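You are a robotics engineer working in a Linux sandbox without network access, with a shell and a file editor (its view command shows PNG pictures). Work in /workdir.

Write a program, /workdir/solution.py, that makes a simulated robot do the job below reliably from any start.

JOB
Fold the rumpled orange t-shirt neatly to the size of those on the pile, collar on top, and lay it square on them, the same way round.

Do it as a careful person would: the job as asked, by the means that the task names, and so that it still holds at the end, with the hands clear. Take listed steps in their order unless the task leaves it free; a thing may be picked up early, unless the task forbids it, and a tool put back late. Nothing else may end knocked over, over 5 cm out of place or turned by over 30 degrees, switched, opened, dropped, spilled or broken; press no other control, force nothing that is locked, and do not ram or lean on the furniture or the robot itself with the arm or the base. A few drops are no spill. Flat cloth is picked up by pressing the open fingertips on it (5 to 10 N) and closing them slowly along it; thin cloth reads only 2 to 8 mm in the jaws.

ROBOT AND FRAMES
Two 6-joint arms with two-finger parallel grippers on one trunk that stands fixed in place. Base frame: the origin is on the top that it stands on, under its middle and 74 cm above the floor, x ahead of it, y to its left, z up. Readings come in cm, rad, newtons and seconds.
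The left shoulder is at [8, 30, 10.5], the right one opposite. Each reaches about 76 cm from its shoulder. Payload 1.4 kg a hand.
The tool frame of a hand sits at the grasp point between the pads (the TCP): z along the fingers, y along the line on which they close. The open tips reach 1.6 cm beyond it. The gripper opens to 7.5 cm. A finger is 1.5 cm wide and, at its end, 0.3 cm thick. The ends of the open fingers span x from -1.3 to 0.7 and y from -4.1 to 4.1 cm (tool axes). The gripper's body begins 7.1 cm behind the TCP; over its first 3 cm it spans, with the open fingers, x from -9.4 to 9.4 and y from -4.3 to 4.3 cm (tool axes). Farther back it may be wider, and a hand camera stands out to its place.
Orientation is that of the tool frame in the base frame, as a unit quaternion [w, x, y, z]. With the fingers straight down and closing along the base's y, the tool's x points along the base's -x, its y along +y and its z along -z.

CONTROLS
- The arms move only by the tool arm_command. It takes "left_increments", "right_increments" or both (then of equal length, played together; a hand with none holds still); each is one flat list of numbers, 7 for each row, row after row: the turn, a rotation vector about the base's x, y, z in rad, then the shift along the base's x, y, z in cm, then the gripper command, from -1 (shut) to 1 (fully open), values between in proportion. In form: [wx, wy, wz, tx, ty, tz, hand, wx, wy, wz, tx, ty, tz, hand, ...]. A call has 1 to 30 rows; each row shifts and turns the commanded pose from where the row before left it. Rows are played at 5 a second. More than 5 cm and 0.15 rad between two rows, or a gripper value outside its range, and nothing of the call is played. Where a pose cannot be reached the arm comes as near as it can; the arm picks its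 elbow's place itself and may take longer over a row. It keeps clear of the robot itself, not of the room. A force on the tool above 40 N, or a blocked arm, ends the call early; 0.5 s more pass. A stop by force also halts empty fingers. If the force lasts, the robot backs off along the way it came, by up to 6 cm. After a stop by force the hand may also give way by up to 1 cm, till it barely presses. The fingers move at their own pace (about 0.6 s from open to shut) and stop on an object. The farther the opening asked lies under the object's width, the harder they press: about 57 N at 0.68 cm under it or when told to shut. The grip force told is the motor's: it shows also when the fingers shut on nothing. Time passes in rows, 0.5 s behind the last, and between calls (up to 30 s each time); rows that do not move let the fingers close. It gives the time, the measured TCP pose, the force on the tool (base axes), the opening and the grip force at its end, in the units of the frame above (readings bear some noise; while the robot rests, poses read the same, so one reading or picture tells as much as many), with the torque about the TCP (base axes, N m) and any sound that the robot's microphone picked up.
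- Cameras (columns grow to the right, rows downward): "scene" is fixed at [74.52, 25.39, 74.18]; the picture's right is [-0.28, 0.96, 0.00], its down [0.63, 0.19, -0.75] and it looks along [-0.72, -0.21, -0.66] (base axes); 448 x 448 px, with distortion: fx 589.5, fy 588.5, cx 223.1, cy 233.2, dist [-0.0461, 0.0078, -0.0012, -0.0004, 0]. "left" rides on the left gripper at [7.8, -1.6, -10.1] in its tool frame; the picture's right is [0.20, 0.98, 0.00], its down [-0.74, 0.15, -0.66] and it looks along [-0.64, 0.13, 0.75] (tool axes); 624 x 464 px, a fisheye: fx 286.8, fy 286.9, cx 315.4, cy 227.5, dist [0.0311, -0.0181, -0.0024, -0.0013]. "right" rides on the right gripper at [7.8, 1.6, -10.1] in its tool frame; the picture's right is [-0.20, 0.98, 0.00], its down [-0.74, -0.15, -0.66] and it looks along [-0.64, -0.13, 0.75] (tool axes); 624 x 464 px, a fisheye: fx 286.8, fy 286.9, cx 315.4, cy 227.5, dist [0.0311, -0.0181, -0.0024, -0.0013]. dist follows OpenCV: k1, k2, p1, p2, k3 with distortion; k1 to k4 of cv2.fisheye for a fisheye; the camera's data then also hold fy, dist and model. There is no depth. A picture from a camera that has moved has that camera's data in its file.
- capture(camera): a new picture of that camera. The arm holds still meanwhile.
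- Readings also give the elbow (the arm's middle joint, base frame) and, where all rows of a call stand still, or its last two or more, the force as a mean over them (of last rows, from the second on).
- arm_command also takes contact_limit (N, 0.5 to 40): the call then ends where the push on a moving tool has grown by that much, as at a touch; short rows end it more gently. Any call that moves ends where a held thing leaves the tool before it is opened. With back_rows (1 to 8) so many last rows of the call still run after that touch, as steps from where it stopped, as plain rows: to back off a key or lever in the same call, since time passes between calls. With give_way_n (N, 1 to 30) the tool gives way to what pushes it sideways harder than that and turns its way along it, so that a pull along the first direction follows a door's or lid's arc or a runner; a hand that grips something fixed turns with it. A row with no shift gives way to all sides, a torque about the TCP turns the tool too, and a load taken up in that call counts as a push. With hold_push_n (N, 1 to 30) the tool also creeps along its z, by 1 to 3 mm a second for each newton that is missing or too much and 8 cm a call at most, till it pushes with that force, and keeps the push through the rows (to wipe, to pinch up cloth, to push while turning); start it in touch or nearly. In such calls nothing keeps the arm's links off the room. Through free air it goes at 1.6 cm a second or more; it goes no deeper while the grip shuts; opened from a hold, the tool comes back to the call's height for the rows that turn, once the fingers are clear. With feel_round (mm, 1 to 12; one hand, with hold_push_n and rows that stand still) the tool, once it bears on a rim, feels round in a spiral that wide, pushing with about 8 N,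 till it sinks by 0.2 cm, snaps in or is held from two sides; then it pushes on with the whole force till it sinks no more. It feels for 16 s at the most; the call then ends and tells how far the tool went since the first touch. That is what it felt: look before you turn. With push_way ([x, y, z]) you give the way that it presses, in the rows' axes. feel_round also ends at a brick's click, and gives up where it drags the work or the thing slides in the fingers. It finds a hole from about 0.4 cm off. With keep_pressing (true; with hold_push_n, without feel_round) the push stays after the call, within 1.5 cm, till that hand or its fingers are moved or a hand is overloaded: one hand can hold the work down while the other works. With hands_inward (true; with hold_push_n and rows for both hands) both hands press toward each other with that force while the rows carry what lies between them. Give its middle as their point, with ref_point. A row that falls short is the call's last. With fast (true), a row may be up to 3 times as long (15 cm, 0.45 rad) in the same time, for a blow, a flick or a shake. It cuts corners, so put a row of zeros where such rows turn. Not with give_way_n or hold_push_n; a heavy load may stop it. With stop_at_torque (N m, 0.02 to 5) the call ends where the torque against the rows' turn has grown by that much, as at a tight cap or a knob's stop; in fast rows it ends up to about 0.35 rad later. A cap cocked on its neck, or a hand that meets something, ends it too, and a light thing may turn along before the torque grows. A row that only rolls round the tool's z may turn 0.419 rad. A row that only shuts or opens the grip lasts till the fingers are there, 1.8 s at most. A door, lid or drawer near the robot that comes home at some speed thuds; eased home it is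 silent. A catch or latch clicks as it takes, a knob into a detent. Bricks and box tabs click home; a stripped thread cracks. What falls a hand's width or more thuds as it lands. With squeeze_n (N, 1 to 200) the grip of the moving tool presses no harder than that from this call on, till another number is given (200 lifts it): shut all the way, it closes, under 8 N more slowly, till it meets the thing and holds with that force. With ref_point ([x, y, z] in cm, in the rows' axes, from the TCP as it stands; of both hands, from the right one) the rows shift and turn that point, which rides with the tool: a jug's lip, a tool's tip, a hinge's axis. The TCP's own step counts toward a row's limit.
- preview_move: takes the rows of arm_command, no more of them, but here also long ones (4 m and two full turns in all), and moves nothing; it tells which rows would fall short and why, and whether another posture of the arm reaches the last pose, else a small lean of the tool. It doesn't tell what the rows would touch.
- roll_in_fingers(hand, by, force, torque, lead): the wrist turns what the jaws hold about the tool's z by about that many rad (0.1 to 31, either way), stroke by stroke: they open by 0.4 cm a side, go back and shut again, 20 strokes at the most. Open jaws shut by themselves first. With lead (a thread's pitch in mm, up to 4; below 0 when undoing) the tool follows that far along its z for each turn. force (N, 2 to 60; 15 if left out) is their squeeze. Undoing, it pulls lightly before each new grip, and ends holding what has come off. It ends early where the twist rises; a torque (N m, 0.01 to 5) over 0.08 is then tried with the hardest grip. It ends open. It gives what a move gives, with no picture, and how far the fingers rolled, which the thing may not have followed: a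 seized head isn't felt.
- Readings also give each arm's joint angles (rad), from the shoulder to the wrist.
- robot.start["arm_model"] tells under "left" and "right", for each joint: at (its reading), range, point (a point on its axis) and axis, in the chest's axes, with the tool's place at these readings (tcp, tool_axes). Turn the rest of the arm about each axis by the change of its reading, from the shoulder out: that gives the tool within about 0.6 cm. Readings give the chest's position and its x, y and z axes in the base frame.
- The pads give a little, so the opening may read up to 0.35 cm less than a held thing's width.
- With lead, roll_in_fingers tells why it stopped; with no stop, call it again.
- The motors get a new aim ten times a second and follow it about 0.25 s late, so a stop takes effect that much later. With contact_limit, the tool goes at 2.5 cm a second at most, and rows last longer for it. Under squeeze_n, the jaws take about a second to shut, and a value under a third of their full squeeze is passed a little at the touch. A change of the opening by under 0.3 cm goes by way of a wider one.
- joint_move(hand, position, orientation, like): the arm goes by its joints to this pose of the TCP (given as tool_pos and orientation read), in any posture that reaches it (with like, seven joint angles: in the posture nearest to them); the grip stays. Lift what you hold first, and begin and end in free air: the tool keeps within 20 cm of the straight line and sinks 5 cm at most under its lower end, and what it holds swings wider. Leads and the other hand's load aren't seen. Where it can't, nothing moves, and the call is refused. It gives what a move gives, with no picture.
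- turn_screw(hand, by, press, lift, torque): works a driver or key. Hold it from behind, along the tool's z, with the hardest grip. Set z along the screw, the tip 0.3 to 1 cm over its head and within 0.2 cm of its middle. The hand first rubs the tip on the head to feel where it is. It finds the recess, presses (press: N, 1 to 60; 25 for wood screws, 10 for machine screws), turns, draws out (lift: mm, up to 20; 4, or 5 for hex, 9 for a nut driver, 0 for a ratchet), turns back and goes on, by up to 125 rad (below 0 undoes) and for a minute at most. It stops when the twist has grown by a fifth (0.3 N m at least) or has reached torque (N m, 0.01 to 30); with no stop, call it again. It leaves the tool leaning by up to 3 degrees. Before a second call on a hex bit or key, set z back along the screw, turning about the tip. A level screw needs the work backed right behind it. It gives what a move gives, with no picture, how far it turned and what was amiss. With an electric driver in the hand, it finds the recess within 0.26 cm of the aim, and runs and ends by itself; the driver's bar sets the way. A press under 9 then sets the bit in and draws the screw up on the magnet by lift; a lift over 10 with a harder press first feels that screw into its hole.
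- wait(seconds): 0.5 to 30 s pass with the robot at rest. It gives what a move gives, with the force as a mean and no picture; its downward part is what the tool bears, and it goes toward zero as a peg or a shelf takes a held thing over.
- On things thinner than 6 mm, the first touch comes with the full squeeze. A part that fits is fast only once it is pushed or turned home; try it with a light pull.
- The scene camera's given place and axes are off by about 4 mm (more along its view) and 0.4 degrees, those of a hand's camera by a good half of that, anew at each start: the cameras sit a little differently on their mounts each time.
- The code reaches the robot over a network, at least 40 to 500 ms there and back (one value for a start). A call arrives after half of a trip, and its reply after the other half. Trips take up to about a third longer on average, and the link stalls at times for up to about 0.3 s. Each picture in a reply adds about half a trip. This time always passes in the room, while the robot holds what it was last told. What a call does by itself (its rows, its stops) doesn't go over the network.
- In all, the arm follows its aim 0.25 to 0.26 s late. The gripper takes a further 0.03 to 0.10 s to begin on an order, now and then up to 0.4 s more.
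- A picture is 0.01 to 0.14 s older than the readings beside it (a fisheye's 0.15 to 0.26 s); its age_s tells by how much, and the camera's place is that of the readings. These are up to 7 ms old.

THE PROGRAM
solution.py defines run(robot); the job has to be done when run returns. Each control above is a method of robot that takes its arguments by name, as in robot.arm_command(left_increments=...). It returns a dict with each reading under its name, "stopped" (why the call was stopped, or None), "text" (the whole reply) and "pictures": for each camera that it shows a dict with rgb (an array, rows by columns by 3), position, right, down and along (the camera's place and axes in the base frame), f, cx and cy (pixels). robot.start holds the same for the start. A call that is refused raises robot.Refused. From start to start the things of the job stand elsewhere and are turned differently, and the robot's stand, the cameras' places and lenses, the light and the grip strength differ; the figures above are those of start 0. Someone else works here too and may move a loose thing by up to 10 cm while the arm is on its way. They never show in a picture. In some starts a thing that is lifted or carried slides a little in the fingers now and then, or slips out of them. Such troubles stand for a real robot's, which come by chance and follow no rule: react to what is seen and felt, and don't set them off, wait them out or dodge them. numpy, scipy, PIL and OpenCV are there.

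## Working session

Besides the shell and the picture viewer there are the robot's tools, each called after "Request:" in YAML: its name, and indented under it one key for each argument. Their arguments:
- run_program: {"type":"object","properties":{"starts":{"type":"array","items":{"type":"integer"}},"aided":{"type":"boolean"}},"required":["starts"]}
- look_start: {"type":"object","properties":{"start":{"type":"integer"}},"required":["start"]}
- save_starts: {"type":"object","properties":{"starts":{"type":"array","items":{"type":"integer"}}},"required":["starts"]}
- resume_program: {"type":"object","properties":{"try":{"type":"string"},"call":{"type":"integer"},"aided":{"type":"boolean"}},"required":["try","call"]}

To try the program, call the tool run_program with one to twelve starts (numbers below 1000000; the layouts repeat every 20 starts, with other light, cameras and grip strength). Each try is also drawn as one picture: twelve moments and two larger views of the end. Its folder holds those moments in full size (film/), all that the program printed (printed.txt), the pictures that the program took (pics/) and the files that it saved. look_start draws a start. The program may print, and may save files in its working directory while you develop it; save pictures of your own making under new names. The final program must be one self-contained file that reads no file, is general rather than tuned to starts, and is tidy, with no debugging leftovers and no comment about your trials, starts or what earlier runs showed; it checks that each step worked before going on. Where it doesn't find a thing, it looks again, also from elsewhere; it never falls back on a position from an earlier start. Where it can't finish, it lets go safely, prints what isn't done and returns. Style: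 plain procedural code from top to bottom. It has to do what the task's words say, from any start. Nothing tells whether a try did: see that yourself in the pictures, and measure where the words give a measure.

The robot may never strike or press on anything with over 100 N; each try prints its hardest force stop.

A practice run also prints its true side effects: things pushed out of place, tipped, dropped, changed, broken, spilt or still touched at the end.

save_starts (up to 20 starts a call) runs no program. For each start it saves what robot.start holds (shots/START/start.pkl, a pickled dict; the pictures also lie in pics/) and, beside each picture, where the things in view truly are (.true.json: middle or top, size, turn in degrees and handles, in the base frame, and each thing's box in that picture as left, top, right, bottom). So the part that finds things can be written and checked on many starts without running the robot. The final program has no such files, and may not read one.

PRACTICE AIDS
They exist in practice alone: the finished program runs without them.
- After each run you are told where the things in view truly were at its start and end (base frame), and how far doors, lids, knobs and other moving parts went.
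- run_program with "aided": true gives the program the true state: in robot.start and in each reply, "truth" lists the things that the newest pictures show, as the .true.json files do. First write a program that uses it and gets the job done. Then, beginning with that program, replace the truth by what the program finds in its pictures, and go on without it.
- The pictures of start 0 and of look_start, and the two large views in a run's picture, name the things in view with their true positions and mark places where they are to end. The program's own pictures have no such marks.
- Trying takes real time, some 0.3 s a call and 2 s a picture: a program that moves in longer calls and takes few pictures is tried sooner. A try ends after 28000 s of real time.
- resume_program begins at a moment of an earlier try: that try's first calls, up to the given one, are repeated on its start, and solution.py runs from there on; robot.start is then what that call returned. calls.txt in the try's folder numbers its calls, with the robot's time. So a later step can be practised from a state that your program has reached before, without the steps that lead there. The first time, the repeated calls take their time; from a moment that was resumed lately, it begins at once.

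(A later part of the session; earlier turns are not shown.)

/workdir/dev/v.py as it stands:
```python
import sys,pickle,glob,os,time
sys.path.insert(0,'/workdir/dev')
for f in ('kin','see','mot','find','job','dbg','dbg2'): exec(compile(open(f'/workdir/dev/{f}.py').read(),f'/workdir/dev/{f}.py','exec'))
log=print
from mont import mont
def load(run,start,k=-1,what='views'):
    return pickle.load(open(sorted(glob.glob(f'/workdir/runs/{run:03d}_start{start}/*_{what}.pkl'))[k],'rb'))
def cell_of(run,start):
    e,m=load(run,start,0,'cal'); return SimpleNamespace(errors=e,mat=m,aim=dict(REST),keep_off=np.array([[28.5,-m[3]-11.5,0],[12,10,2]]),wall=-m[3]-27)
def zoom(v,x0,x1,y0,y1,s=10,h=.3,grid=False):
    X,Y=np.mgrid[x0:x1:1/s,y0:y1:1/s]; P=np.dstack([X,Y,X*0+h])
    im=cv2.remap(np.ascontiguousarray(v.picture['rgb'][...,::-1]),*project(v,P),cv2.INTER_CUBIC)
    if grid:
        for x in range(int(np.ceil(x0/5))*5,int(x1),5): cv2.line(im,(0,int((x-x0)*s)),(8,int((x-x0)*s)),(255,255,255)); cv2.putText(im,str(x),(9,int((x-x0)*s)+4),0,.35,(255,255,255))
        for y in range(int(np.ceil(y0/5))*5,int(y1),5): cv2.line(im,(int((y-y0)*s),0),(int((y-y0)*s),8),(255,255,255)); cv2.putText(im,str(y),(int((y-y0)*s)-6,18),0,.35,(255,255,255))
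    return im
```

Request:
run_program:
  starts: [20,23,24,27,30,31,33,36,8,9,5,18]
  aided: true

```text
start 20: the program ran to its end; ended at 402 s after 143 calls; force stops 0; side effects: none; picture: runs/026_start20/film.png
truly, at the start (base frame, cm): orange t-shirt middle [25.4, 13.1, 2.4], its own corners (two of the hem, then the upper outer ends) [[24.1, 15.8, 0.1], [23.4, 13.4, 0.1], [28.8, 8.8, 0.1], [17.2, 12.9, 0.7]], the middle of its top edge [31.3, 14.5, 1.0], 23% lying open; folded orange t-shirt middle [28.5, -27.5, 3.1], turned 91.0 degrees; cool pack middle [36.2, 50.5, 0.8], turned -179.0 degrees; test strip box middle [24.2, 50.7, 0.9], turned 178.0 degrees; blue mailer left inner wall middle [27.6, 61.5, 0.2], turned to 0.0 degrees (shut 90.0, open 0.0); blue mailer left wall top middle [27.6, 65.1, 0.2], turned to 0.0 degrees (shut 90.0, open 0.0); blue mailer left front ear middle [37.0, 69.8, 0.2], turned to -0.0 degrees (shut 90.0, open 0.0); blue mailer left outer wall middle [27.6, 68.8, 0.2], turned to 0.0 degrees (shut 90.0, open 0.0)
truly, at the end (base frame, cm): orange t-shirt middle [29.4, -27.4, 5.6], its own corners (two of the hem, then the upper outer ends) [[21.5, -28.0, 4.9], [21.2, -24.8, 5.5], [25.4, -30.8, 5.7], [29.0, -23.9, 4.6]], the middle of its top edge [18.7, -26.9, 4.3], 26% lying open; folded orange t-shirt middle [28.4, -27.5, 3.1], turned 91.0 degrees; folded orange t-shirt middle [27.4, -27.8, 1.0], turned 88.0 degrees
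truly, parts that move: blue mailer left inner wall turns from 90 (shut) to 0 (open) degrees: 0 at the start, 0 to 0 on the way, 0 at the end; blue mailer left wall top turns from 90 (shut) to 0 (open) degrees: 0 at the start, 0 to 0 on the way, 0 at the end; blue mailer left front ear turns from 90 (shut) to 0 (open) degrees: -0 at the start, -0 to -0 on the way, -0 at the end; blue mailer left outer wall turns from 90 (shut) to 0 (open) degrees: 0 at the start, 0 to 0 on the way, 0 at the end; blue mailer left back ear turns from 90 (shut) to 0 (open) degrees: 0 at the start, 0 to 0 on the way, 0 at the end; blue mailer left lid wing turns from 90 (shut) to 0 (open) degrees: 0 at the start, 0 to 0 on the way, 0 at the end
Done: the shirt lies folded on the pile.

start 23: the program ran to its end; ended at 391 s after 146 calls; force stops 0; side effects: none; picture: runs/026_start23/film.png
truly, at the start (base frame, cm): orange t-shirt middle [18.0, 8.2, 2.4], its own corners (two of the hem, then the upper outer ends) [[16.9, 11.1, 0.1], [16.0, 8.7, 0.1], [21.0, 3.7, 0.1], [9.8, 8.8, 0.7]], the middle of its top edge [24.1, 9.0, 1.0], 23% lying open; folded orange t-shirt middle [28.5, -27.5, 3.1], turned 91.0 degrees; cool pack middle [36.2, 50.5, 0.8], turned -179.0 degrees; test strip box middle [24.2, 50.7, 0.9], turned 178.0 degrees; blue mailer left inner wall middle [27.6, 61.5, 0.2], turned to 0.0 degrees (shut 90.0, open 0.0); blue mailer left wall top middle [27.6, 65.1, 0.2], turned to 0.0 degrees (shut 90.0, open 0.0); blue mailer left front ear middle [37.0, 69.8, 0.2], turned to -0.0 degrees (shut 90.0, open 0.0); blue mailer left outer wall middle [27.6, 68.8, 0.2], turned to 0.0 degrees (shut 90.0, open 0.0)
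truly, at the end (base frame, cm): orange t-shirt middle [30.1, -28.1, 5.6], its own corners (two of the hem, then the upper outer ends) [[20.0, -30.7, 4.5], [20.9, -22.3, 4.3], [30.1, -33.1, 6.4], [31.9, -30.3, 4.6]], the middle of its top edge [19.0, -27.7, 4.5], 26% lying open; folded orange t-shirt middle [28.5, -27.5, 3.1], turned 91.0 degrees; folded orange t-shirt middle [27.5, -27.9, 1.0], turned 89.0 degrees
truly, parts that move: blue mailer left inner wall turns from 90 (shut) to 0 (open) degrees: 0 at the start, 0 to 0 on the way, 0 at the end; blue mailer left wall top turns from 90 (shut) to 0 (open) degrees: 0 at the start, 0 to 0 on the way, 0 at the end; blue mailer left front ear turns from 90 (shut) to 0 (open) degrees: -0 at the start, -0 to -0 on the way, -0 at the end; blue mailer left outer wall turns from 90 (shut) to 0 (open) degrees: 0 at the start, 0 to 0 on the way, 0 at the end; blue mailer left back ear turns from 90 (shut) to 0 (open) degrees: 0 at the start, 0 to 0 on the way, 0 at the end; blue mailer left lid wing turns from 90 (shut) to 0 (open) degrees: 0 at the start, 0 to 0 on the way, 0 at the end
Done: the shirt lies folded on the pile.

start 24: the program ran to its end; ended at 761 s after 294 calls; force stops 0; side effects: club tee is still touched; picture: runs/026_start24/film.png
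truly, at the start (base frame, cm): orange t-shirt middle [22.2, 9.4, 2.4], its own corners (two of the hem, then the upper outer ends) [[21.9, 12.4, 0.1], [20.4, 10.4, 0.1], [23.8, 4.2, 0.1], [14.4, 12.1, 0.7]], the middle of its top edge [28.2, 8.5, 1.0], 23% lying open; folded orange t-shirt middle [28.5, -27.5, 3.1], turned 91.0 degrees; folded orange t-shirt middle [27.5, -27.9, 1.0], turned 89.0 degrees; cool pack middle [36.2, 50.5, 0.8], turned -179.0 degrees; test strip box middle [24.2, 50.7, 0.9], turned 178.0 degrees; blue mailer left inner wall middle [27.6, 61.5, 0.2], turned to 0.0 degrees (shut 90.0, open 0.0); blue mailer left wall top middle [27.6, 65.1, 0.2], turned to 0.0 degrees (shut 90.0, open 0.0); blue mailer left front ear middle [37.0, 69.8, 0.2], turned to -0.0 degrees (shut 90.0, open 0.0); blue mailer left outer wall middle [27.6, 68.8, 0.2], turned to 0.0 degrees (shut 90.0, open 0.0)
truly, at the end (base frame, cm): orange t-shirt middle [32.2, 11.8, 1.8], its own corners (two of the hem, then the upper outer ends) [[33.4, -5.7, 0.2], [39.6, 4.5, 2.9], [28.7, 35.0, 6.8], [40.9, 3.3, 0.1]], the middle of its top edge [27.7, 15.7, 0.2], 32% lying open; test strip box middle [24.2, 50.7, 0.9], turned 178.0 degrees; cool pack middle [36.2, 50.5, 0.8], turned -179.0 degrees; folded orange t-shirt middle [28.5, -27.5, 3.1], turned 91.0 degrees; pond sample flask middle [12.5, 50.5, 1.0], turned -178.0 degrees; folded orange t-shirt middle [27.5, -27.9, 1.0], turned 89.0 degrees; blue mailer left outer wall middle [27.6, 68.8, 0.2], turned to 0.0 degrees (shut 90.0, open 0.0); blue mailer left back ear middle [18.3, 69.8, 0.2], turned to 0.0 degrees (shut 90.0, open 0.0); blue mailer left lid wing middle [8.7, 70.8, 0.2], turned to 0.0 degrees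 (shut 90.0, open 0.0)
truly, parts that move: blue mailer left inner wall turns from 90 (shut) to 0 (open) degrees: 0 at the start, 0 to 0 on the way, 0 at the end; blue mailer left wall top turns from 90 (shut) to 0 (open) degrees: 0 at the start, 0 to 0 on the way, 0 at the end; blue mailer left front ear turns from 90 (shut) to 0 (open) degrees: -0 at the start, -0 to -0 on the way, -0 at the end; blue mailer left outer wall turns from 90 (shut) to 0 (open) degrees: 0 at the start, 0 to 0 on the way, 0 at the end; blue mailer left back ear turns from 90 (shut) to 0 (open) degrees: 0 at the start, 0 to 0 on the way, 0 at the end; blue mailer left lid wing turns from 90 (shut) to 0 (open) degrees: 0 at the start, 0 to 0 on the way, 0 at the end
Setback: the shirt does not lie square on the pile
Setback: the pile is not to be seen
FAILED

start 27: the program ran to its end; ended at 760 s after 300 calls; force stops 0; side effects: club tee is still touched; picture: runs/026_start27/film.png
truly, at the start (base frame, cm): orange t-shirt middle [27.7, 9.4, 2.4], its own corners (two of the hem, then the upper outer ends) [[28.2, 12.4, 0.1], [26.2, 10.8, 0.1], [27.9, 3.9, 0.1], [20.9, 14.1, 0.7]], the middle of its top edge [33.2, 6.9, 1.0], 23% lying open; folded orange t-shirt middle [28.5, -27.5, 3.1], turned 91.0 degrees; folded orange t-shirt middle [27.5, -27.9, 1.0], turned 89.0 degrees; cool pack middle [36.2, 50.5, 0.8], turned -179.0 degrees; test strip box middle [24.2, 50.7, 0.9], turned 178.0 degrees; blue mailer left inner wall middle [27.6, 61.5, 0.2], turned to 0.0 degrees (shut 90.0, open 0.0); blue mailer left wall top middle [27.6, 65.1, 0.2], turned to 0.0 degrees (shut 90.0, open 0.0); blue mailer left front ear middle [37.0, 69.8, 0.2], turned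 to -0.0 degrees (shut 90.0, open 0.0); blue mailer left outer wall middle [27.6, 68.8, 0.2], turned to 0.0 degrees (shut 90.0, open 0.0)
truly, at the end (base frame, cm): orange t-shirt middle [24.4, 7.5, 0.5], its own corners (two of the hem, then the upper outer ends) [[34.5, -15.5, 0.7], [16.9, -14.8, 1.5], [28.7, 16.7, 1.1], [41.3, 18.0, 1.8]], the middle of its top edge [22.7, 27.3, 0.2], 70% lying open; folded orange t-shirt middle [28.5, -27.5, 3.1], turned 91.0 degrees; folded orange t-shirt middle [27.5, -27.9, 1.0], turned 89.0 degrees; cool pack middle [36.2, 50.5, 0.8], turned -179.0 degrees; test strip box middle [24.2, 50.7, 0.9], turned 178.0 degrees; pond sample flask middle [12.5, 50.5, 1.0], turned -178.0 degrees
truly, parts that move: blue mailer left inner wall turns from 90 (shut) to 0 (open) degrees: 0 at the start, 0 to 0 on the way, 0 at the end; blue mailer left wall top turns from 90 (shut) to 0 (open) degrees: 0 at the start, 0 to 0 on the way, 0 at the end; blue mailer left front ear turns from 90 (shut) to 0 (open) degrees: -0 at the start, -0 to -0 on the way, -0 at the end; blue mailer left outer wall turns from 90 (shut) to 0 (open) degrees: 0 at the start, 0 to 0 on the way, 0 at the end; blue mailer left back ear turns from 90 (shut) to 0 (open) degrees: 0 at the start, 0 to 0 on the way, 0 at the end; blue mailer left lid wing turns from 90 (shut) to 0 (open) degrees: 0 at the start, 0 to 0 on the way, 0 at the end; blue mailer back wall turns from 90 (shut) to 0 (open) degrees: -0 at the start, -0 to -0 on the way, -0 at the end
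Setback: the shirt lies creased on the pile
FAILED

start 30: the program ran to its end; ended at 658 s after 262 calls; force stops 0; side effects: none; picture: runs/026_start30/film.png
truly, at the start (base frame, cm): orange t-shirt middle [22.6, 0.1, 2.4], its own corners (two of the hem, then the upper outer ends) [[23.1, 3.1, 0.1], [21.1, 1.5, 0.1], [22.7, -5.4, 0.1], [15.9, 4.8, 0.7]], the middle of its top edge [28.1, -2.4, 1.0], 23% lying open; cool pack middle [36.2, 40.5, 0.8], turned -179.0 degrees; folded orange t-shirt middle [28.5, -37.5, 3.1], turned 91.0 degrees; folded orange t-shirt middle [27.5, -37.9, 1.0], turned 89.0 degrees; test strip box middle [24.2, 40.7, 0.9], turned 178.0 degrees; blue mailer left inner wall middle [27.6, 51.5, 0.2], turned to 0.0 degrees (shut 90.0, open 0.0); blue mailer left wall top middle [27.6, 55.1, 0.2], turned to 0.0 degrees (shut 90.0, open 0.0); blue mailer left front ear middle [37.0, 59.8, 0.2], turned to -0.0 degrees (shut 90.0, open 0.0); blue mailer left outer wall middle [27.6, 58.8, 0.2], turned to 0.0 degrees (shut 90.0, open 0.0); blue mailer front wall middle [37.1, 72.5, 0.2], turned to 0.0 degrees (shut 90.0, open 0.0)
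truly, at the end (base frame, cm): orange t-shirt middle [29.7, -37.1, 5.5], its own corners (two of the hem, then the upper outer ends) [[22.2, -39.8, 5.2], [22.0, -33.9, 4.6], [27.2, -41.9, 5.7], [26.7, -34.4, 5.2]], the middle of its top edge [18.1, -37.3, 4.3], 28% lying open; folded orange t-shirt middle [28.5, -37.5, 3.1], turned 91.0 degrees; folded orange t-shirt middle [27.5, -37.9, 1.0], turned 89.0 degrees
truly, parts that move: blue mailer left inner wall turns from 90 (shut) to 0 (open) degrees: 0 at the start, 0 to 0 on the way, 0 at the end; blue mailer left wall top turns from 90 (shut) to 0 (open) degrees: 0 at the start, 0 to 0 on the way, 0 at the end; blue mailer left front ear turns from 90 (shut) to 0 (open) degrees: -0 at the start, -0 to -0 on the way, -0 at the end; blue mailer left outer wall turns from 90 (shut) to 0 (open) degrees: 0 at the start, 0 to 0 on the way, 0 at the end; blue mailer front wall turns from 90 (shut) to 0 (open) degrees: 0 at the start, 0 to 0 on the way, 0 at the end; blue mailer left back ear turns from 90 (shut) to 0 (open) degrees: 0 at the start, 0 to 0 on the way, 0 at the end; blue mailer left lid wing turns from 90 (shut) to 0 (open) degrees: 0 at the start, 0 to 0 on the way, 0 at the end; blue mailer back wall turns from 90 (shut) to 0 (open) degrees: -0 at the start, -0 to -0 on the way, -0 at the end
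Setback: the folded shirt is not like those on the pile
Done: the shirt lies folded on the pile.

start 31: the program ran to its end; ended at 761 s after 288 calls; force stops 0; side effects: club tee is still touched; picture: runs/026_start31/film.png
truly, at the start (base frame, cm): orange t-shirt middle [19.2, 9.7, 2.4], its own corners (two of the hem, then the upper outer ends) [[17.4, 12.2, 0.1], [17.2, 9.7, 0.1], [23.2, 6.1, 0.1], [11.1, 8.2, 0.7]], the middle of its top edge [24.9, 12.0, 1.0], 24% lying open; folded orange t-shirt middle [28.5, -27.5, 3.1], turned 91.0 degrees; folded orange t-shirt middle [27.5, -27.9, 1.0], turned 89.0 degrees; cool pack middle [36.2, 50.5, 0.8], turned -179.0 degrees; test strip box middle [24.2, 50.7, 0.9], turned 178.0 degrees; blue mailer left inner wall middle [27.6, 61.5, 0.2], turned to 0.0 degrees (shut 90.0, open 0.0); blue mailer left wall top middle [27.6, 65.1, 0.2], turned to 0.0 degrees (shut 90.0, open 0.0); blue mailer left front ear middle [37.0, 69.8, 0.2], turned to -0.0 degrees (shut 90.0, open 0.0); blue mailer left outer wall middle [27.6, 68.8, 0.2], turned to 0.0 degrees (shut 90.0, open 0.0)
truly, at the end (base frame, cm): orange t-shirt middle [34.6, -2.5, 27.0], its own corners (two of the hem, then the upper outer ends) [[28.3, 1.0, 5.9], [43.0, -5.1, 22.2], [34.3, -1.9, 52.2], [36.8, -0.2, 6.7]], the middle of its top edge [29.0, -2.3, 28.2], 10% lying open; folded orange t-shirt middle [28.5, -27.5, 3.1], turned 91.0 degrees; folded orange t-shirt middle [27.5, -27.9, 1.0], turned 89.0 degrees
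truly, parts that move: blue mailer left inner wall turns from 90 (shut) to 0 (open) degrees: 0 at the start, 0 to 0 on the way, 0 at the end; blue mailer left wall top turns from 90 (shut) to 0 (open) degrees: 0 at the start, 0 to 0 on the way, 0 at the end; blue mailer left front ear turns from 90 (shut) to 0 (open) degrees: -0 at the start, -0 to -0 on the way, -0 at the end; blue mailer left outer wall turns from 90 (shut) to 0 (open) degrees: 0 at the start, 0 to 0 on the way, 0 at the end; blue mailer left back ear turns from 90 (shut) to 0 (open) degrees: 0 at the start, 0 to 0 on the way, 0 at the end; blue mailer left lid wing turns from 90 (shut) to 0 (open) degrees: 0 at the start, 0 to 0 on the way, 0 at the end
Setback: the pile is not to be seen
FAILED

start 33: the program ran to its end; ended at 369 s after 147 calls; force stops 0; side effects: none; picture: runs/026_start33/film.png
truly, at the start (base frame, cm): orange t-shirt middle [15.3, 7.5, 2.4], its own corners (two of the hem, then the upper outer ends) [[14.1, 10.4, 0.1], [13.2, 8.0, 0.1], [18.2, 3.0, 0.1], [7.0, 8.0, 0.7]], the middle of its top edge [21.3, 8.3, 1.0], 23% lying open; folded orange t-shirt middle [28.5, -27.5, 3.1], turned 91.0 degrees; folded orange t-shirt middle [27.5, -27.9, 1.0], turned 89.0 degrees; cool pack middle [36.2, 50.5, 0.8], turned -179.0 degrees; test strip box middle [24.2, 50.7, 0.9], turned 178.0 degrees; blue mailer left inner wall middle [27.6, 61.5, 0.2], turned to 0.0 degrees (shut 90.0, open 0.0); blue mailer left wall top middle [27.6, 65.1, 0.2], turned to 0.0 degrees (shut 90.0, open 0.0); blue mailer left front ear middle [37.0, 69.8, 0.2], turned to -0.0 degrees (shut 90.0, open 0.0); blue mailer left outer wall middle [27.6, 68.8, 0.2],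 turned to 0.0 degrees (shut 90.0, open 0.0)
truly, at the end (base frame, cm): orange t-shirt middle [29.6, -28.1, 5.4], its own corners (two of the hem, then the upper outer ends) [[19.1, -32.1, 5.1], [19.0, -24.3, 4.4], [29.3, -32.4, 6.1], [30.4, -31.4, 5.0]], the middle of its top edge [18.8, -28.2, 4.7], 27% lying open; folded orange t-shirt middle [28.5, -27.5, 3.1], turned 91.0 degrees; folded orange t-shirt middle [27.5, -27.9, 1.0], turned 89.0 degrees
truly, parts that move: blue mailer left inner wall turns from 90 (shut) to 0 (open) degrees: 0 at the start, 0 to 0 on the way, 0 at the end; blue mailer left wall top turns from 90 (shut) to 0 (open) degrees: 0 at the start, 0 to 0 on the way, 0 at the end; blue mailer left front ear turns from 90 (shut) to 0 (open) degrees: -0 at the start, -0 to -0 on the way, -0 at the end; blue mailer left outer wall turns from 90 (shut) to 0 (open) degrees: 0 at the start, 0 to 0 on the way, 0 at the end; blue mailer left back ear turns from 90 (shut) to 0 (open) degrees: 0 at the start, 0 to 0 on the way, 0 at the end; blue mailer left lid wing turns from 90 (shut) to 0 (open) degrees: 0 at the start, 0 to 0 on the way, 0 at the end; blue mailer back wall turns from 90 (shut) to 0 (open) degrees: -0 at the start, -0 to -0 on the way, -0 at the end
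Done: the shirt lies folded on the pile.

start 36: the program ran to its end; ended at 760 s after 280 calls; force stops 0; side effects: club tee is still touched; picture: runs/026_start36/film.png
truly, at the start (base frame, cm): orange t-shirt middle [19.7, 10.6, 2.4], its own corners (two of the hem, then the upper outer ends) [[20.0, 13.6, 0.1], [18.1, 12.0, 0.1], [20.2, 5.2, 0.1], [12.6, 14.8, 0.7]], the middle of its top edge [25.4, 8.5, 1.0], 23% lying open; folded orange t-shirt middle [28.5, -27.5, 3.1], turned 91.0 degrees; folded orange t-shirt middle [27.5, -27.9, 1.0], turned 89.0 degrees; cool pack middle [36.2, 50.5, 0.8], turned -179.0 degrees; test strip box middle [24.2, 50.7, 0.9], turned 178.0 degrees; blue mailer left inner wall middle [27.6, 61.5, 0.2], turned to 0.0 degrees (shut 90.0, open 0.0); blue mailer left wall top middle [27.6, 65.1, 0.2], turned to 0.0 degrees (shut 90.0, open 0.0); blue mailer left front ear middle [37.0, 69.8, 0.2], turned to -0.0 degrees (shut 90.0, open 0.0); blue mailer left outer wall middle [27.6, 68.8, 0.2], turned to 0.0 degrees (shut 90.0, open 0.0)
truly, at the end (base frame, cm): orange t-shirt middle [53.5, 7.8, 20.8], its own corners (two of the hem, then the upper outer ends) [[54.6, -12.7, 7.2], [53.7, -13.0, 34.9], [58.8, 18.6, 24.4], [55.5, 19.5, -0.8]], the middle of its top edge [53.2, 26.0, 24.6], 16% lying open; folded orange t-shirt middle [28.5, -27.5, 3.1], turned 91.0 degrees
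truly, parts that move: blue mailer left inner wall turns from 90 (shut) to 0 (open) degrees: 0 at the start, 0 to 0 on the way, 0 at the end; blue mailer left wall top turns from 90 (shut) to 0 (open) degrees: 0 at the start, 0 to 0 on the way, 0 at the end; blue mailer left front ear turns from 90 (shut) to 0 (open) degrees: -0 at the start, -0 to -0 on the way, -0 at the end; blue mailer left outer wall turns from 90 (shut) to 0 (open) degrees: 0 at the start, 0 to 0 on the way, 0 at the end; blue mailer left back ear turns from 90 (shut) to 0 (open) degrees: 0 at the start, 0 to 0 on the way, 0 at the end; blue mailer left lid wing turns from 90 (shut) to 0 (open) degrees: 0 at the start, 0 to 0 on the way, 0 at the end
Setback: the pile is not to be seen
Setback: the pile is not to be seen
FAILED

start 8: the program ran to its end; ended at 763 s after 289 calls; force stops 0; side effects: none; picture: runs/026_start8/film.png
truly, at the start (base frame, cm): orange t-shirt middle [19.4, 8.9, 2.4], its own corners (two of the hem, then the upper outer ends) [[17.5, 11.3, 0.1], [17.3, 8.8, 0.1], [23.5, 5.4, 0.1], [11.3, 7.0, 0.7]], the middle of its top edge [24.9, 11.4, 1.0], 23% lying open; folded orange t-shirt middle [28.5, -27.5, 3.1], turned 91.0 degrees; cool pack middle [36.2, 50.5, 0.8], turned -179.0 degrees; test strip box middle [24.2, 50.7, 0.9], turned 178.0 degrees; pond sample flask middle [12.5, 50.5, 1.0], turned -178.0 degrees; blue mailer left inner wall middle [27.6, 61.5, 0.2], turned to 0.0 degrees (shut 90.0, open 0.0); blue mailer left wall top middle [27.6, 65.1, 0.2], turned to 0.0 degrees (shut 90.0, open 0.0); blue mailer left front ear middle [37.0, 69.8, 0.2], turned to -0.0 degrees (shut 90.0, open 0.0); blue mailer left outer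 wall middle [27.6, 68.8, 0.2], turned to 0.0 degrees (shut 90.0, open 0.0)
truly, at the end (base frame, cm): orange t-shirt middle [22.0, 9.9, 0.5], its own corners (two of the hem, then the upper outer ends) [[17.5, 34.6, 3.0], [29.4, 12.1, 1.9], [11.6, -12.0, 0.1], [41.3, 20.6, 0.5]], the middle of its top edge [32.9, -2.9, 0.2], 65% lying open; folded orange t-shirt middle [28.5, -27.5, 3.1], turned 91.0 degrees; folded orange t-shirt middle [27.5, -27.9, 1.0], turned 89.0 degrees; cool pack middle [36.2, 50.5, 0.8], turned -179.0 degrees; test strip box middle [24.2, 50.7, 0.9], turned 178.0 degrees; pond sample flask middle [12.5, 50.5, 1.0], turned -178.0 degrees; blue mailer left inner wall middle [27.6, 61.5, 0.2], turned to 0.0 degrees (shut 90.0, open 0.0)
truly, parts that move: blue mailer left inner wall turns from 90 (shut) to 0 (open) degrees: 0 at the start, 0 to 0 on the way, 0 at the end; blue mailer left wall top turns from 90 (shut) to 0 (open) degrees: 0 at the start, 0 to 0 on the way, 0 at the end; blue mailer left front ear turns from 90 (shut) to 0 (open) degrees: -0 at the start, -0 to -0 on the way, -0 at the end; blue mailer left outer wall turns from 90 (shut) to 0 (open) degrees: 0 at the start, 0 to 0 on the way, 0 at the end; blue mailer left back ear turns from 90 (shut) to 0 (open) degrees: 0 at the start, 0 to 0 on the way, 0 at the end; blue mailer left lid wing turns from 90 (shut) to 0 (open) degrees: 0 at the start, 0 to 0 on the way, 0 at the end
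Setback: the shirt does not lie square on the pile
FAILED

start 9: the program ran to its end; ended at 355 s after 132 calls; force stops 0; side effects: none; picture: runs/026_start9/film.png
truly, at the start (base frame, cm): orange t-shirt middle [19.3, 6.8, 2.4], its own corners (two of the hem, then the upper outer ends) [[19.2, 9.9, 0.1], [17.6, 7.9, 0.1], [20.7, 1.6, 0.1], [11.7, 9.9, 0.7]], the middle of its top edge [25.3, 5.7, 1.0], 24% lying open; folded orange t-shirt middle [28.5, -27.5, 3.1], turned 91.0 degrees; folded orange t-shirt middle [27.5, -27.9, 1.0], turned 89.0 degrees; cool pack middle [36.2, 50.5, 0.8], turned -179.0 degrees; test strip box middle [24.2, 50.7, 0.9], turned 178.0 degrees; blue mailer left inner wall middle [27.6, 61.5, 0.2], turned to 0.0 degrees (shut 90.0, open 0.0); blue mailer left wall top middle [27.6, 65.1, 0.2], turned to 0.0 degrees (shut 90.0, open 0.0); blue mailer left front ear middle [37.0, 69.8, 0.2], turned to -0.0 degrees (shut 90.0, open 0.0); blue mailer left outer wall middle [27.6, 68.8, 0.2], turned to 0.0 degrees (shut 90.0, open 0.0)
truly, at the end (base frame, cm): orange t-shirt middle [29.7, -28.1, 5.5], its own corners (two of the hem, then the upper outer ends) [[21.3, -31.4, 5.1], [21.6, -23.0, 4.9], [26.1, -32.5, 5.7], [32.7, -27.4, 4.7]], the middle of its top edge [18.0, -28.0, 4.3], 27% lying open; folded orange t-shirt middle [28.5, -27.5, 3.1], turned 91.0 degrees; folded orange t-shirt middle [27.5, -27.9, 1.0], turned 89.0 degrees
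truly, parts that move: blue mailer left inner wall turns from 90 (shut) to 0 (open) degrees: 0 at the start, 0 to 0 on the way, 0 at the end; blue mailer left wall top turns from 90 (shut) to 0 (open) degrees: 0 at the start, 0 to 0 on the way, 0 at the end; blue mailer left front ear turns from 90 (shut) to 0 (open) degrees: -0 at the start, -0 to -0 on the way, -0 at the end; blue mailer left outer wall turns from 90 (shut) to 0 (open) degrees: 0 at the start, 0 to 0 on the way, 0 at the end; blue mailer left back ear turns from 90 (shut) to 0 (open) degrees: 0 at the start, 0 to 0 on the way, 0 at the end; blue mailer left lid wing turns from 90 (shut) to 0 (open) degrees: 0 at the start, 0 to 0 on the way, 0 at the end
Done: the shirt lies folded on the pile.

start 5: the program ran to its end; ended at 321 s after 131 calls; force stops 0; side effects: none; picture: runs/026_start5/film.png
truly, at the start (base frame, cm): orange t-shirt middle [22.0, -0.4, 2.4], its own corners (two of the hem, then the upper outer ends) [[22.4, 2.6, 0.1], [20.5, 1.0, 0.1], [22.4, -5.9, 0.1], [15.1, 4.0, 0.7]], the middle of its top edge [27.7, -2.7, 1.0], 23% lying open; cool pack middle [36.2, 40.5, 0.8], turned -179.0 degrees; folded orange t-shirt middle [28.5, -37.5, 3.1], turned 91.0 degrees; folded orange t-shirt middle [27.5, -37.9, 1.0], turned 89.0 degrees; test strip box middle [24.2, 40.7, 0.9], turned 178.0 degrees; blue mailer left inner wall middle [27.6, 51.5, 0.2], turned to 0.0 degrees (shut 90.0, open 0.0); blue mailer left wall top middle [27.6, 55.1, 0.2], turned to 0.0 degrees (shut 90.0, open 0.0); blue mailer left front ear middle [37.0, 59.8, 0.2], turned to -0.0 degrees (shut 90.0, open 0.0); blue mailer left outer wall middle [27.6, 58.8, 0.2],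 turned to 0.0 degrees (shut 90.0, open 0.0); blue mailer left back ear middle [18.3, 59.8, 0.2], turned to 0.0 degrees (shut 90.0, open 0.0); blue mailer front wall middle [37.1, 72.5, 0.2], turned to 0.0 degrees (shut 90.0, open 0.0)
truly, at the end (base frame, cm): orange t-shirt middle [29.1, -37.4, 5.5], its own corners (two of the hem, then the upper outer ends) [[20.8, -41.2, 4.9], [20.1, -34.1, 5.1], [28.5, -42.2, 6.0], [27.2, -34.2, 5.0]], the middle of its top edge [18.0, -37.0, 4.3], 27% lying open; folded orange t-shirt middle [28.5, -37.5, 3.1], turned 91.0 degrees; folded orange t-shirt middle [27.5, -37.9, 1.0], turned 89.0 degrees; test strip box middle [24.2, 40.7, 0.9], turned 178.0 degrees; cool pack middle [36.2, 40.5, 0.8], turned -179.0 degrees
truly, parts that move: blue mailer left inner wall turns from 90 (shut) to 0 (open) degrees: 0 at the start, 0 to 0 on the way, 0 at the end; blue mailer left wall top turns from 90 (shut) to 0 (open) degrees: 0 at the start, 0 to 0 on the way, 0 at the end; blue mailer left front ear turns from 90 (shut) to 0 (open) degrees: -0 at the start, -0 to -0 on the way, -0 at the end; blue mailer left outer wall turns from 90 (shut) to 0 (open) degrees: 0 at the start, 0 to 0 on the way, 0 at the end; blue mailer left back ear turns from 90 (shut) to 0 (open) degrees: 0 at the start, 0 to 0 on the way, 0 at the end; blue mailer front wall turns from 90 (shut) to 0 (open) degrees: 0 at the start, 0 to 0 on the way, 0 at the end; blue mailer left lid wing turns from 90 (shut) to 0 (open) degrees: 0 at the start, 0 to 0 on the way, 0 at the end; blue mailer back wall turns from 90 (shut) to 0 (open) degrees: -0 at the start, -0 to -0 on the way, -0 at the end
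Done: the shirt lies folded on the pile.

start 18: the program ran to its end; ended at 764 s after 286 calls; force stops 0; side effects: none; picture: runs/026_start18/film.png
truly, at the start (base frame, cm): orange t-shirt middle [20.9, 11.1, 2.4], its own corners (two of the hem, then the upper outer ends) [[20.8, 14.2, 0.1], [19.2, 12.3, 0.1], [22.1, 5.8, 0.1], [13.3, 14.4, 0.7]], the middle of its top edge [26.8, 9.8, 1.0], 23% lying open; folded orange t-shirt middle [28.5, -32.5, 3.1], turned 91.0 degrees; folded orange t-shirt middle [27.5, -32.9, 1.0], turned 89.0 degrees; cool pack middle [36.2, 45.5, 0.8], turned -179.0 degrees; test strip box middle [24.2, 45.7, 0.9], turned 178.0 degrees; blue mailer left inner wall middle [27.6, 56.5, 0.2], turned to 0.0 degrees (shut 90.0, open 0.0); blue mailer left wall top middle [27.6, 60.1, 0.2], turned to 0.0 degrees (shut 90.0, open 0.0); blue mailer left front ear middle [37.0, 64.8, 0.2], turned to -0.0 degrees (shut 90.0, open 0.0); blue mailer left outer wall middle [27.6, 63.8, 0.2], turned to 0.0 degrees (shut 90.0, open 0.0)
truly, at the end (base frame, cm): orange t-shirt middle [29.8, -32.1, 5.5], its own corners (two of the hem, then the upper outer ends) [[21.9, -33.0, 4.9], [21.6, -27.0, 4.8], [28.1, -38.0, 6.1], [28.9, -28.5, 4.7]], the middle of its top edge [18.0, -31.2, 4.3], 27% lying open; folded orange t-shirt middle [28.5, -32.5, 3.1], turned 91.0 degrees; folded orange t-shirt middle [27.5, -32.9, 1.0], turned 89.0 degrees
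truly, parts that move: blue mailer left inner wall turns from 90 (shut) to 0 (open) degrees: 0 at the start, 0 to 0 on the way, 0 at the end; blue mailer left wall top turns from 90 (shut) to 0 (open) degrees: 0 at the start, 0 to 0 on the way, 0 at the end; blue mailer left front ear turns from 90 (shut) to 0 (open) degrees: -0 at the start, -0 to -0 on the way, -0 at the end; blue mailer left outer wall turns from 90 (shut) to 0 (open) degrees: 0 at the start, 0 to 0 on the way, 0 at the end; blue mailer left back ear turns from 90 (shut) to 0 (open) degrees: 0 at the start, 0 to 0 on the way, 0 at the end; blue mailer left lid wing turns from 90 (shut) to 0 (open) degrees: 0 at the start, 0 to 0 on the way, 0 at the end; blue mailer back wall turns from 90 (shut) to 0 (open) degrees: -0 at the start, -0 to -0 on the way, -0 at the end; blue mailer lid turns from 90 (shut) to 0 (open) degrees: -0 at the start, -0 to -0 on the way, -0 at the end
Setback: the shirt does not come to lie smooth
FAILED
```

```bash
cd /workdir; python3 dev/sum.py 26 | sed 's/ A[0-9]* b/ b/g; s/<time> <ROUBLE FAILED>//; s/<the shirt lies folded on the pi>/DONE/'; python3 dev/fin.py 26 | cut -c1-60
```

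```text
5: A363 tr25 len37 b26 r2 b4 r0 b12(9.8,9.1) r0 b7(9.8,9.6) FAR84 TUG84 HALF100 [42.8,18.45,0.99,0.92] PK116 [22.25,19.64,0.99,0.51] g.75/.66 g.75/.63 g.75/.63 g.72/.63 CHK127 OVER [ 1.16 0.21 -0.04 0.41] [0.8 0.31] 0.0 DONE t 321
8: A344 tr25 tr37 len36 b40 r7 A740 tr74 tr86 len42 b12 r6 b27 r2 b27(10.2,12.6) r0 b7(9.8,9.6) r0 b7(9.4,8.3) FAR159 TUG159 HALF175 [42.72,16.85,0.99,1.,] PK191 [22.22,17.87,0.98,1.04] g.79/.81 g.77/.75 g.75/.75 g.73/.73 CHK202 OVER [ 1.82 -0.35 0.16 -0.18] [0.68 1.75] 0.48 <the shirt does not lie square o> PUT206 PUT220 A247 tr228 tr240 len36 A737 tr263 len39 b30 rNone tr287  t 763
9: A354 tr25 len38 b63 r2 b5 r0 b12(9.4,9.2) r0 b8(9.5,9.6) FAR85 TUG85 HALF101 [42.7,18.16,1.,0.88] PK117 [21.47,19.59,0.98,0.5,] g.83/.68 g.83/.65 g.83/.65 g.83/.65 CHK128 OVER [0.6 1.15 0.67 0.83] [-0.14 1.01] 0.04 DONE t 354
18: A361 tr25 len40 b6 r6 b36 r2 b26 r0 b38(12.3,8.9) r0 b38 r2 b40(13.4,8.2) r2 b34(11.6,8.0) r0 b100(7.8,6.5) tr137 len39 b29 r2.5 b100 tr176 tr188 len39 b20 r2 <the shirt does not come to lie > PUT221 b6 r0 b13(9.4,8.0) FAR241 TUG241 HALF257 [42.58,17.89,0.99,1.03] PK273 [22.5,18.89,0.99,0.58] g.72/.72 g.72/.68 g.68/.68 g.68/.68 CHK284  t 764
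20: A342 tr25 len37 b53 r2 b5 r0 b15(8.9,8.6) r0 b9(9.3,9.3) FAR86 TUG86 HALF102 [42.07,18.15,0.99,1.01] PK118 [22.47,19.21,1.,0.44] g.82/.57 g.26/.22 [21.99,19.29,0.99,0.86] OOR132 BLK133 g.85/.65 g.82/.64 g.79/.63 g.77/.63 CHK139 OVER [0.39 0.93 0.92 0.82] [-0.85 0.4 ] 0.36 DONE t 401
23: A345 tr25 len39 b38 r6 b39 r2 b12(12.7,11.8) r0 b9(9.2,10.2) r0 b8(9.5,9.7) FAR99 TUG99 HALF115 [42.28,18.79,0.98,1.02] PK131 [21.39,19.96,0.99,0.38] g.65/.65 g.64/.62 g.62/.61 g.62/.61 CHK142 OVER [-0.09 1.75 0.95 0.41] [-0.39 0.63] 0.52 DONE t 390
24: A353 tr25 tr37 len41 b34 r2 b38(9.6,12.0) r0 b9(9.2,9.6) FAR85 TUG85 HALF101 [42.04,19.26,0.99,0.93] PK117 [21.89,19.7,0.99,0.82] g.7/.81 g.67/.73 g.67/.73 g.64/.73 CHK128 OVER [0.13 1.88 1.01 0.55] [-0.79 1.02] 2.64 <the shirt does not lie square o> PUT132 PUT144 A241 tr152 tr165 len29 len41 b56 r2 b2 r0 b10(9.4,8.8) r0 b6(10.3,9.1) FAR227 TUG227 HALF243 [42.91,18.49,1.,0.88] OOR249 OOR250 OOR251 OOR252 <the pile is not to be seen> PUT264 A254 tr272 tr284 len41  t 761
27: A364 tr25 tr37 len41 b19 r6 b12 r2 b28(11.3,12.6) r0 b5(9.6,10.9) r0 b7(9.7,8.2) r0 b5(9.8,8.4) FAR122 TUG122 HALF138 [42.85,18.84,1.,1.06] PK154 [22.73,19.56,0.99,0.66] g.72/.84 g.68/.78 g.68/.76 g.67/.76 CHK165 OVER [ 0.34 1.32 -0.03 0.49] [-0.25 0.93] 3.4 <the shirt lies creased on the p> PUT169 PUT183 A276 tr191 tr203 len36 b38 r2.5 b71 tr239 len38 b44 r2 b6 r0 b8(9.9,8.2) FAR288 TUG288  t 760
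30: A358 tr25 len37 b49 r2 b7(12.7,11.0) r0 b13(10.2,8.5) r0 b8(9.5,9.7) FAR85 TUG85 HALF101 [42.84,18.23,1.,0.93] PK117 [19.87,20.35,0.99,0.61] <the folded shirt is not like th> PUT121 A393 tr129 tr141 len42 b6 r7 b21 r2 b19 r0 b11(10.7,10.5) r0 b11(9.9,9.1) FAR215 TUG215 HALF231 [42.72,19.14,1.,1.01] PK247 [22.59,19.82,0.99,0.82] g.64/.76 g.64/.69 g.62/.67 g.62/.67 CHK258 OVER [0.59 0.26 0.33 1.41] [-0.33 -0.25] 0.0 DONE t 658
31: A352 tr25 tr37 len42 b60 rNone tr60 len41 b50 r2 b7 r0 b9(10.1,8.2) r0 b8(10.1,9.1) FAR122 TUG122 HALF138 [42.69,17.28,0.99,0.87] <the pile is not to be seen> PUT155 A381 tr163 tr175 len41 b71 tr198 len40 b32 r6 b43 r2 b70(9.4,11.2) tr247 len42 b37 r2 b80 tr283  t 761
33: A344 tr25 len37 b25 r6 b26 r2 b15(12.5,12.4) r0 b9(10.6,9.8) r0 b6(9.6,9.3) FAR100 TUG100 HALF116 [42.83,17.46,1.,1.03] PK132 [21.29,19.48,1.,0.34] g.66/.73 g.64/.7 g.63/.69 g.63/.69 CHK143 OVER [0.12 1.23 0.88 0.53] [0.05 1.04] 0.0 DONE t 369
36: A356 tr25 len41 b29 r2 b8 r0 b18(9.2,8.2) r0 b7(8.5,9.5) FAR85 TUG85 HALF101 [42.68,18.22,0.98,0.8,] <the pile is not to be seen> PUT118 A379 tr126 tr138 len39 b59 r2 b15 r0 b16(10.4,8.2) r0 b8(10.1,9.5) FAR199 TUG199 HALF215 [42.49,18.69,1.,1.16] <the pile is not to be seen> PUT232 A306 tr240 tr253 len31 len40 b51 r2  t 760
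5 131 c [0.6 0.1 5.5] neck [-10.5   0.5   4.3] top 8.1 [[9.7
8 206 c [ 0.4 -0.2  5.6] neck [-12.2  -0.1   4.3] top 7.8 [[
9 132 c [ 1.2 -0.6  5.5] neck [-10.5  -0.5   4.3] top 8.2 [[
20 143 c [0.9 0.1 5.6] neck [-9.8  0.6  4.3] top 8.2 [[10.7,
23 146 c [ 1.6 -0.6  5.6] neck [-9.5 -0.2  4.5] top 8.3 [[10
24 132 c [ 1.6 -0.2  5.6] neck [-10.   -1.1   4.3] top 8.2 [
27 169 c [ 1.2 -0.7  5.5] neck [-9.4  1.6  4.3] top 7.8 [[10
30 262 c [1.2 0.4 5.5] neck [-10.4   0.2   4.3] top 8.2 [[10
33 147 c [ 1.1 -0.6  5.4] neck [-9.7 -0.7  4.7] top 8.0 [[10
```

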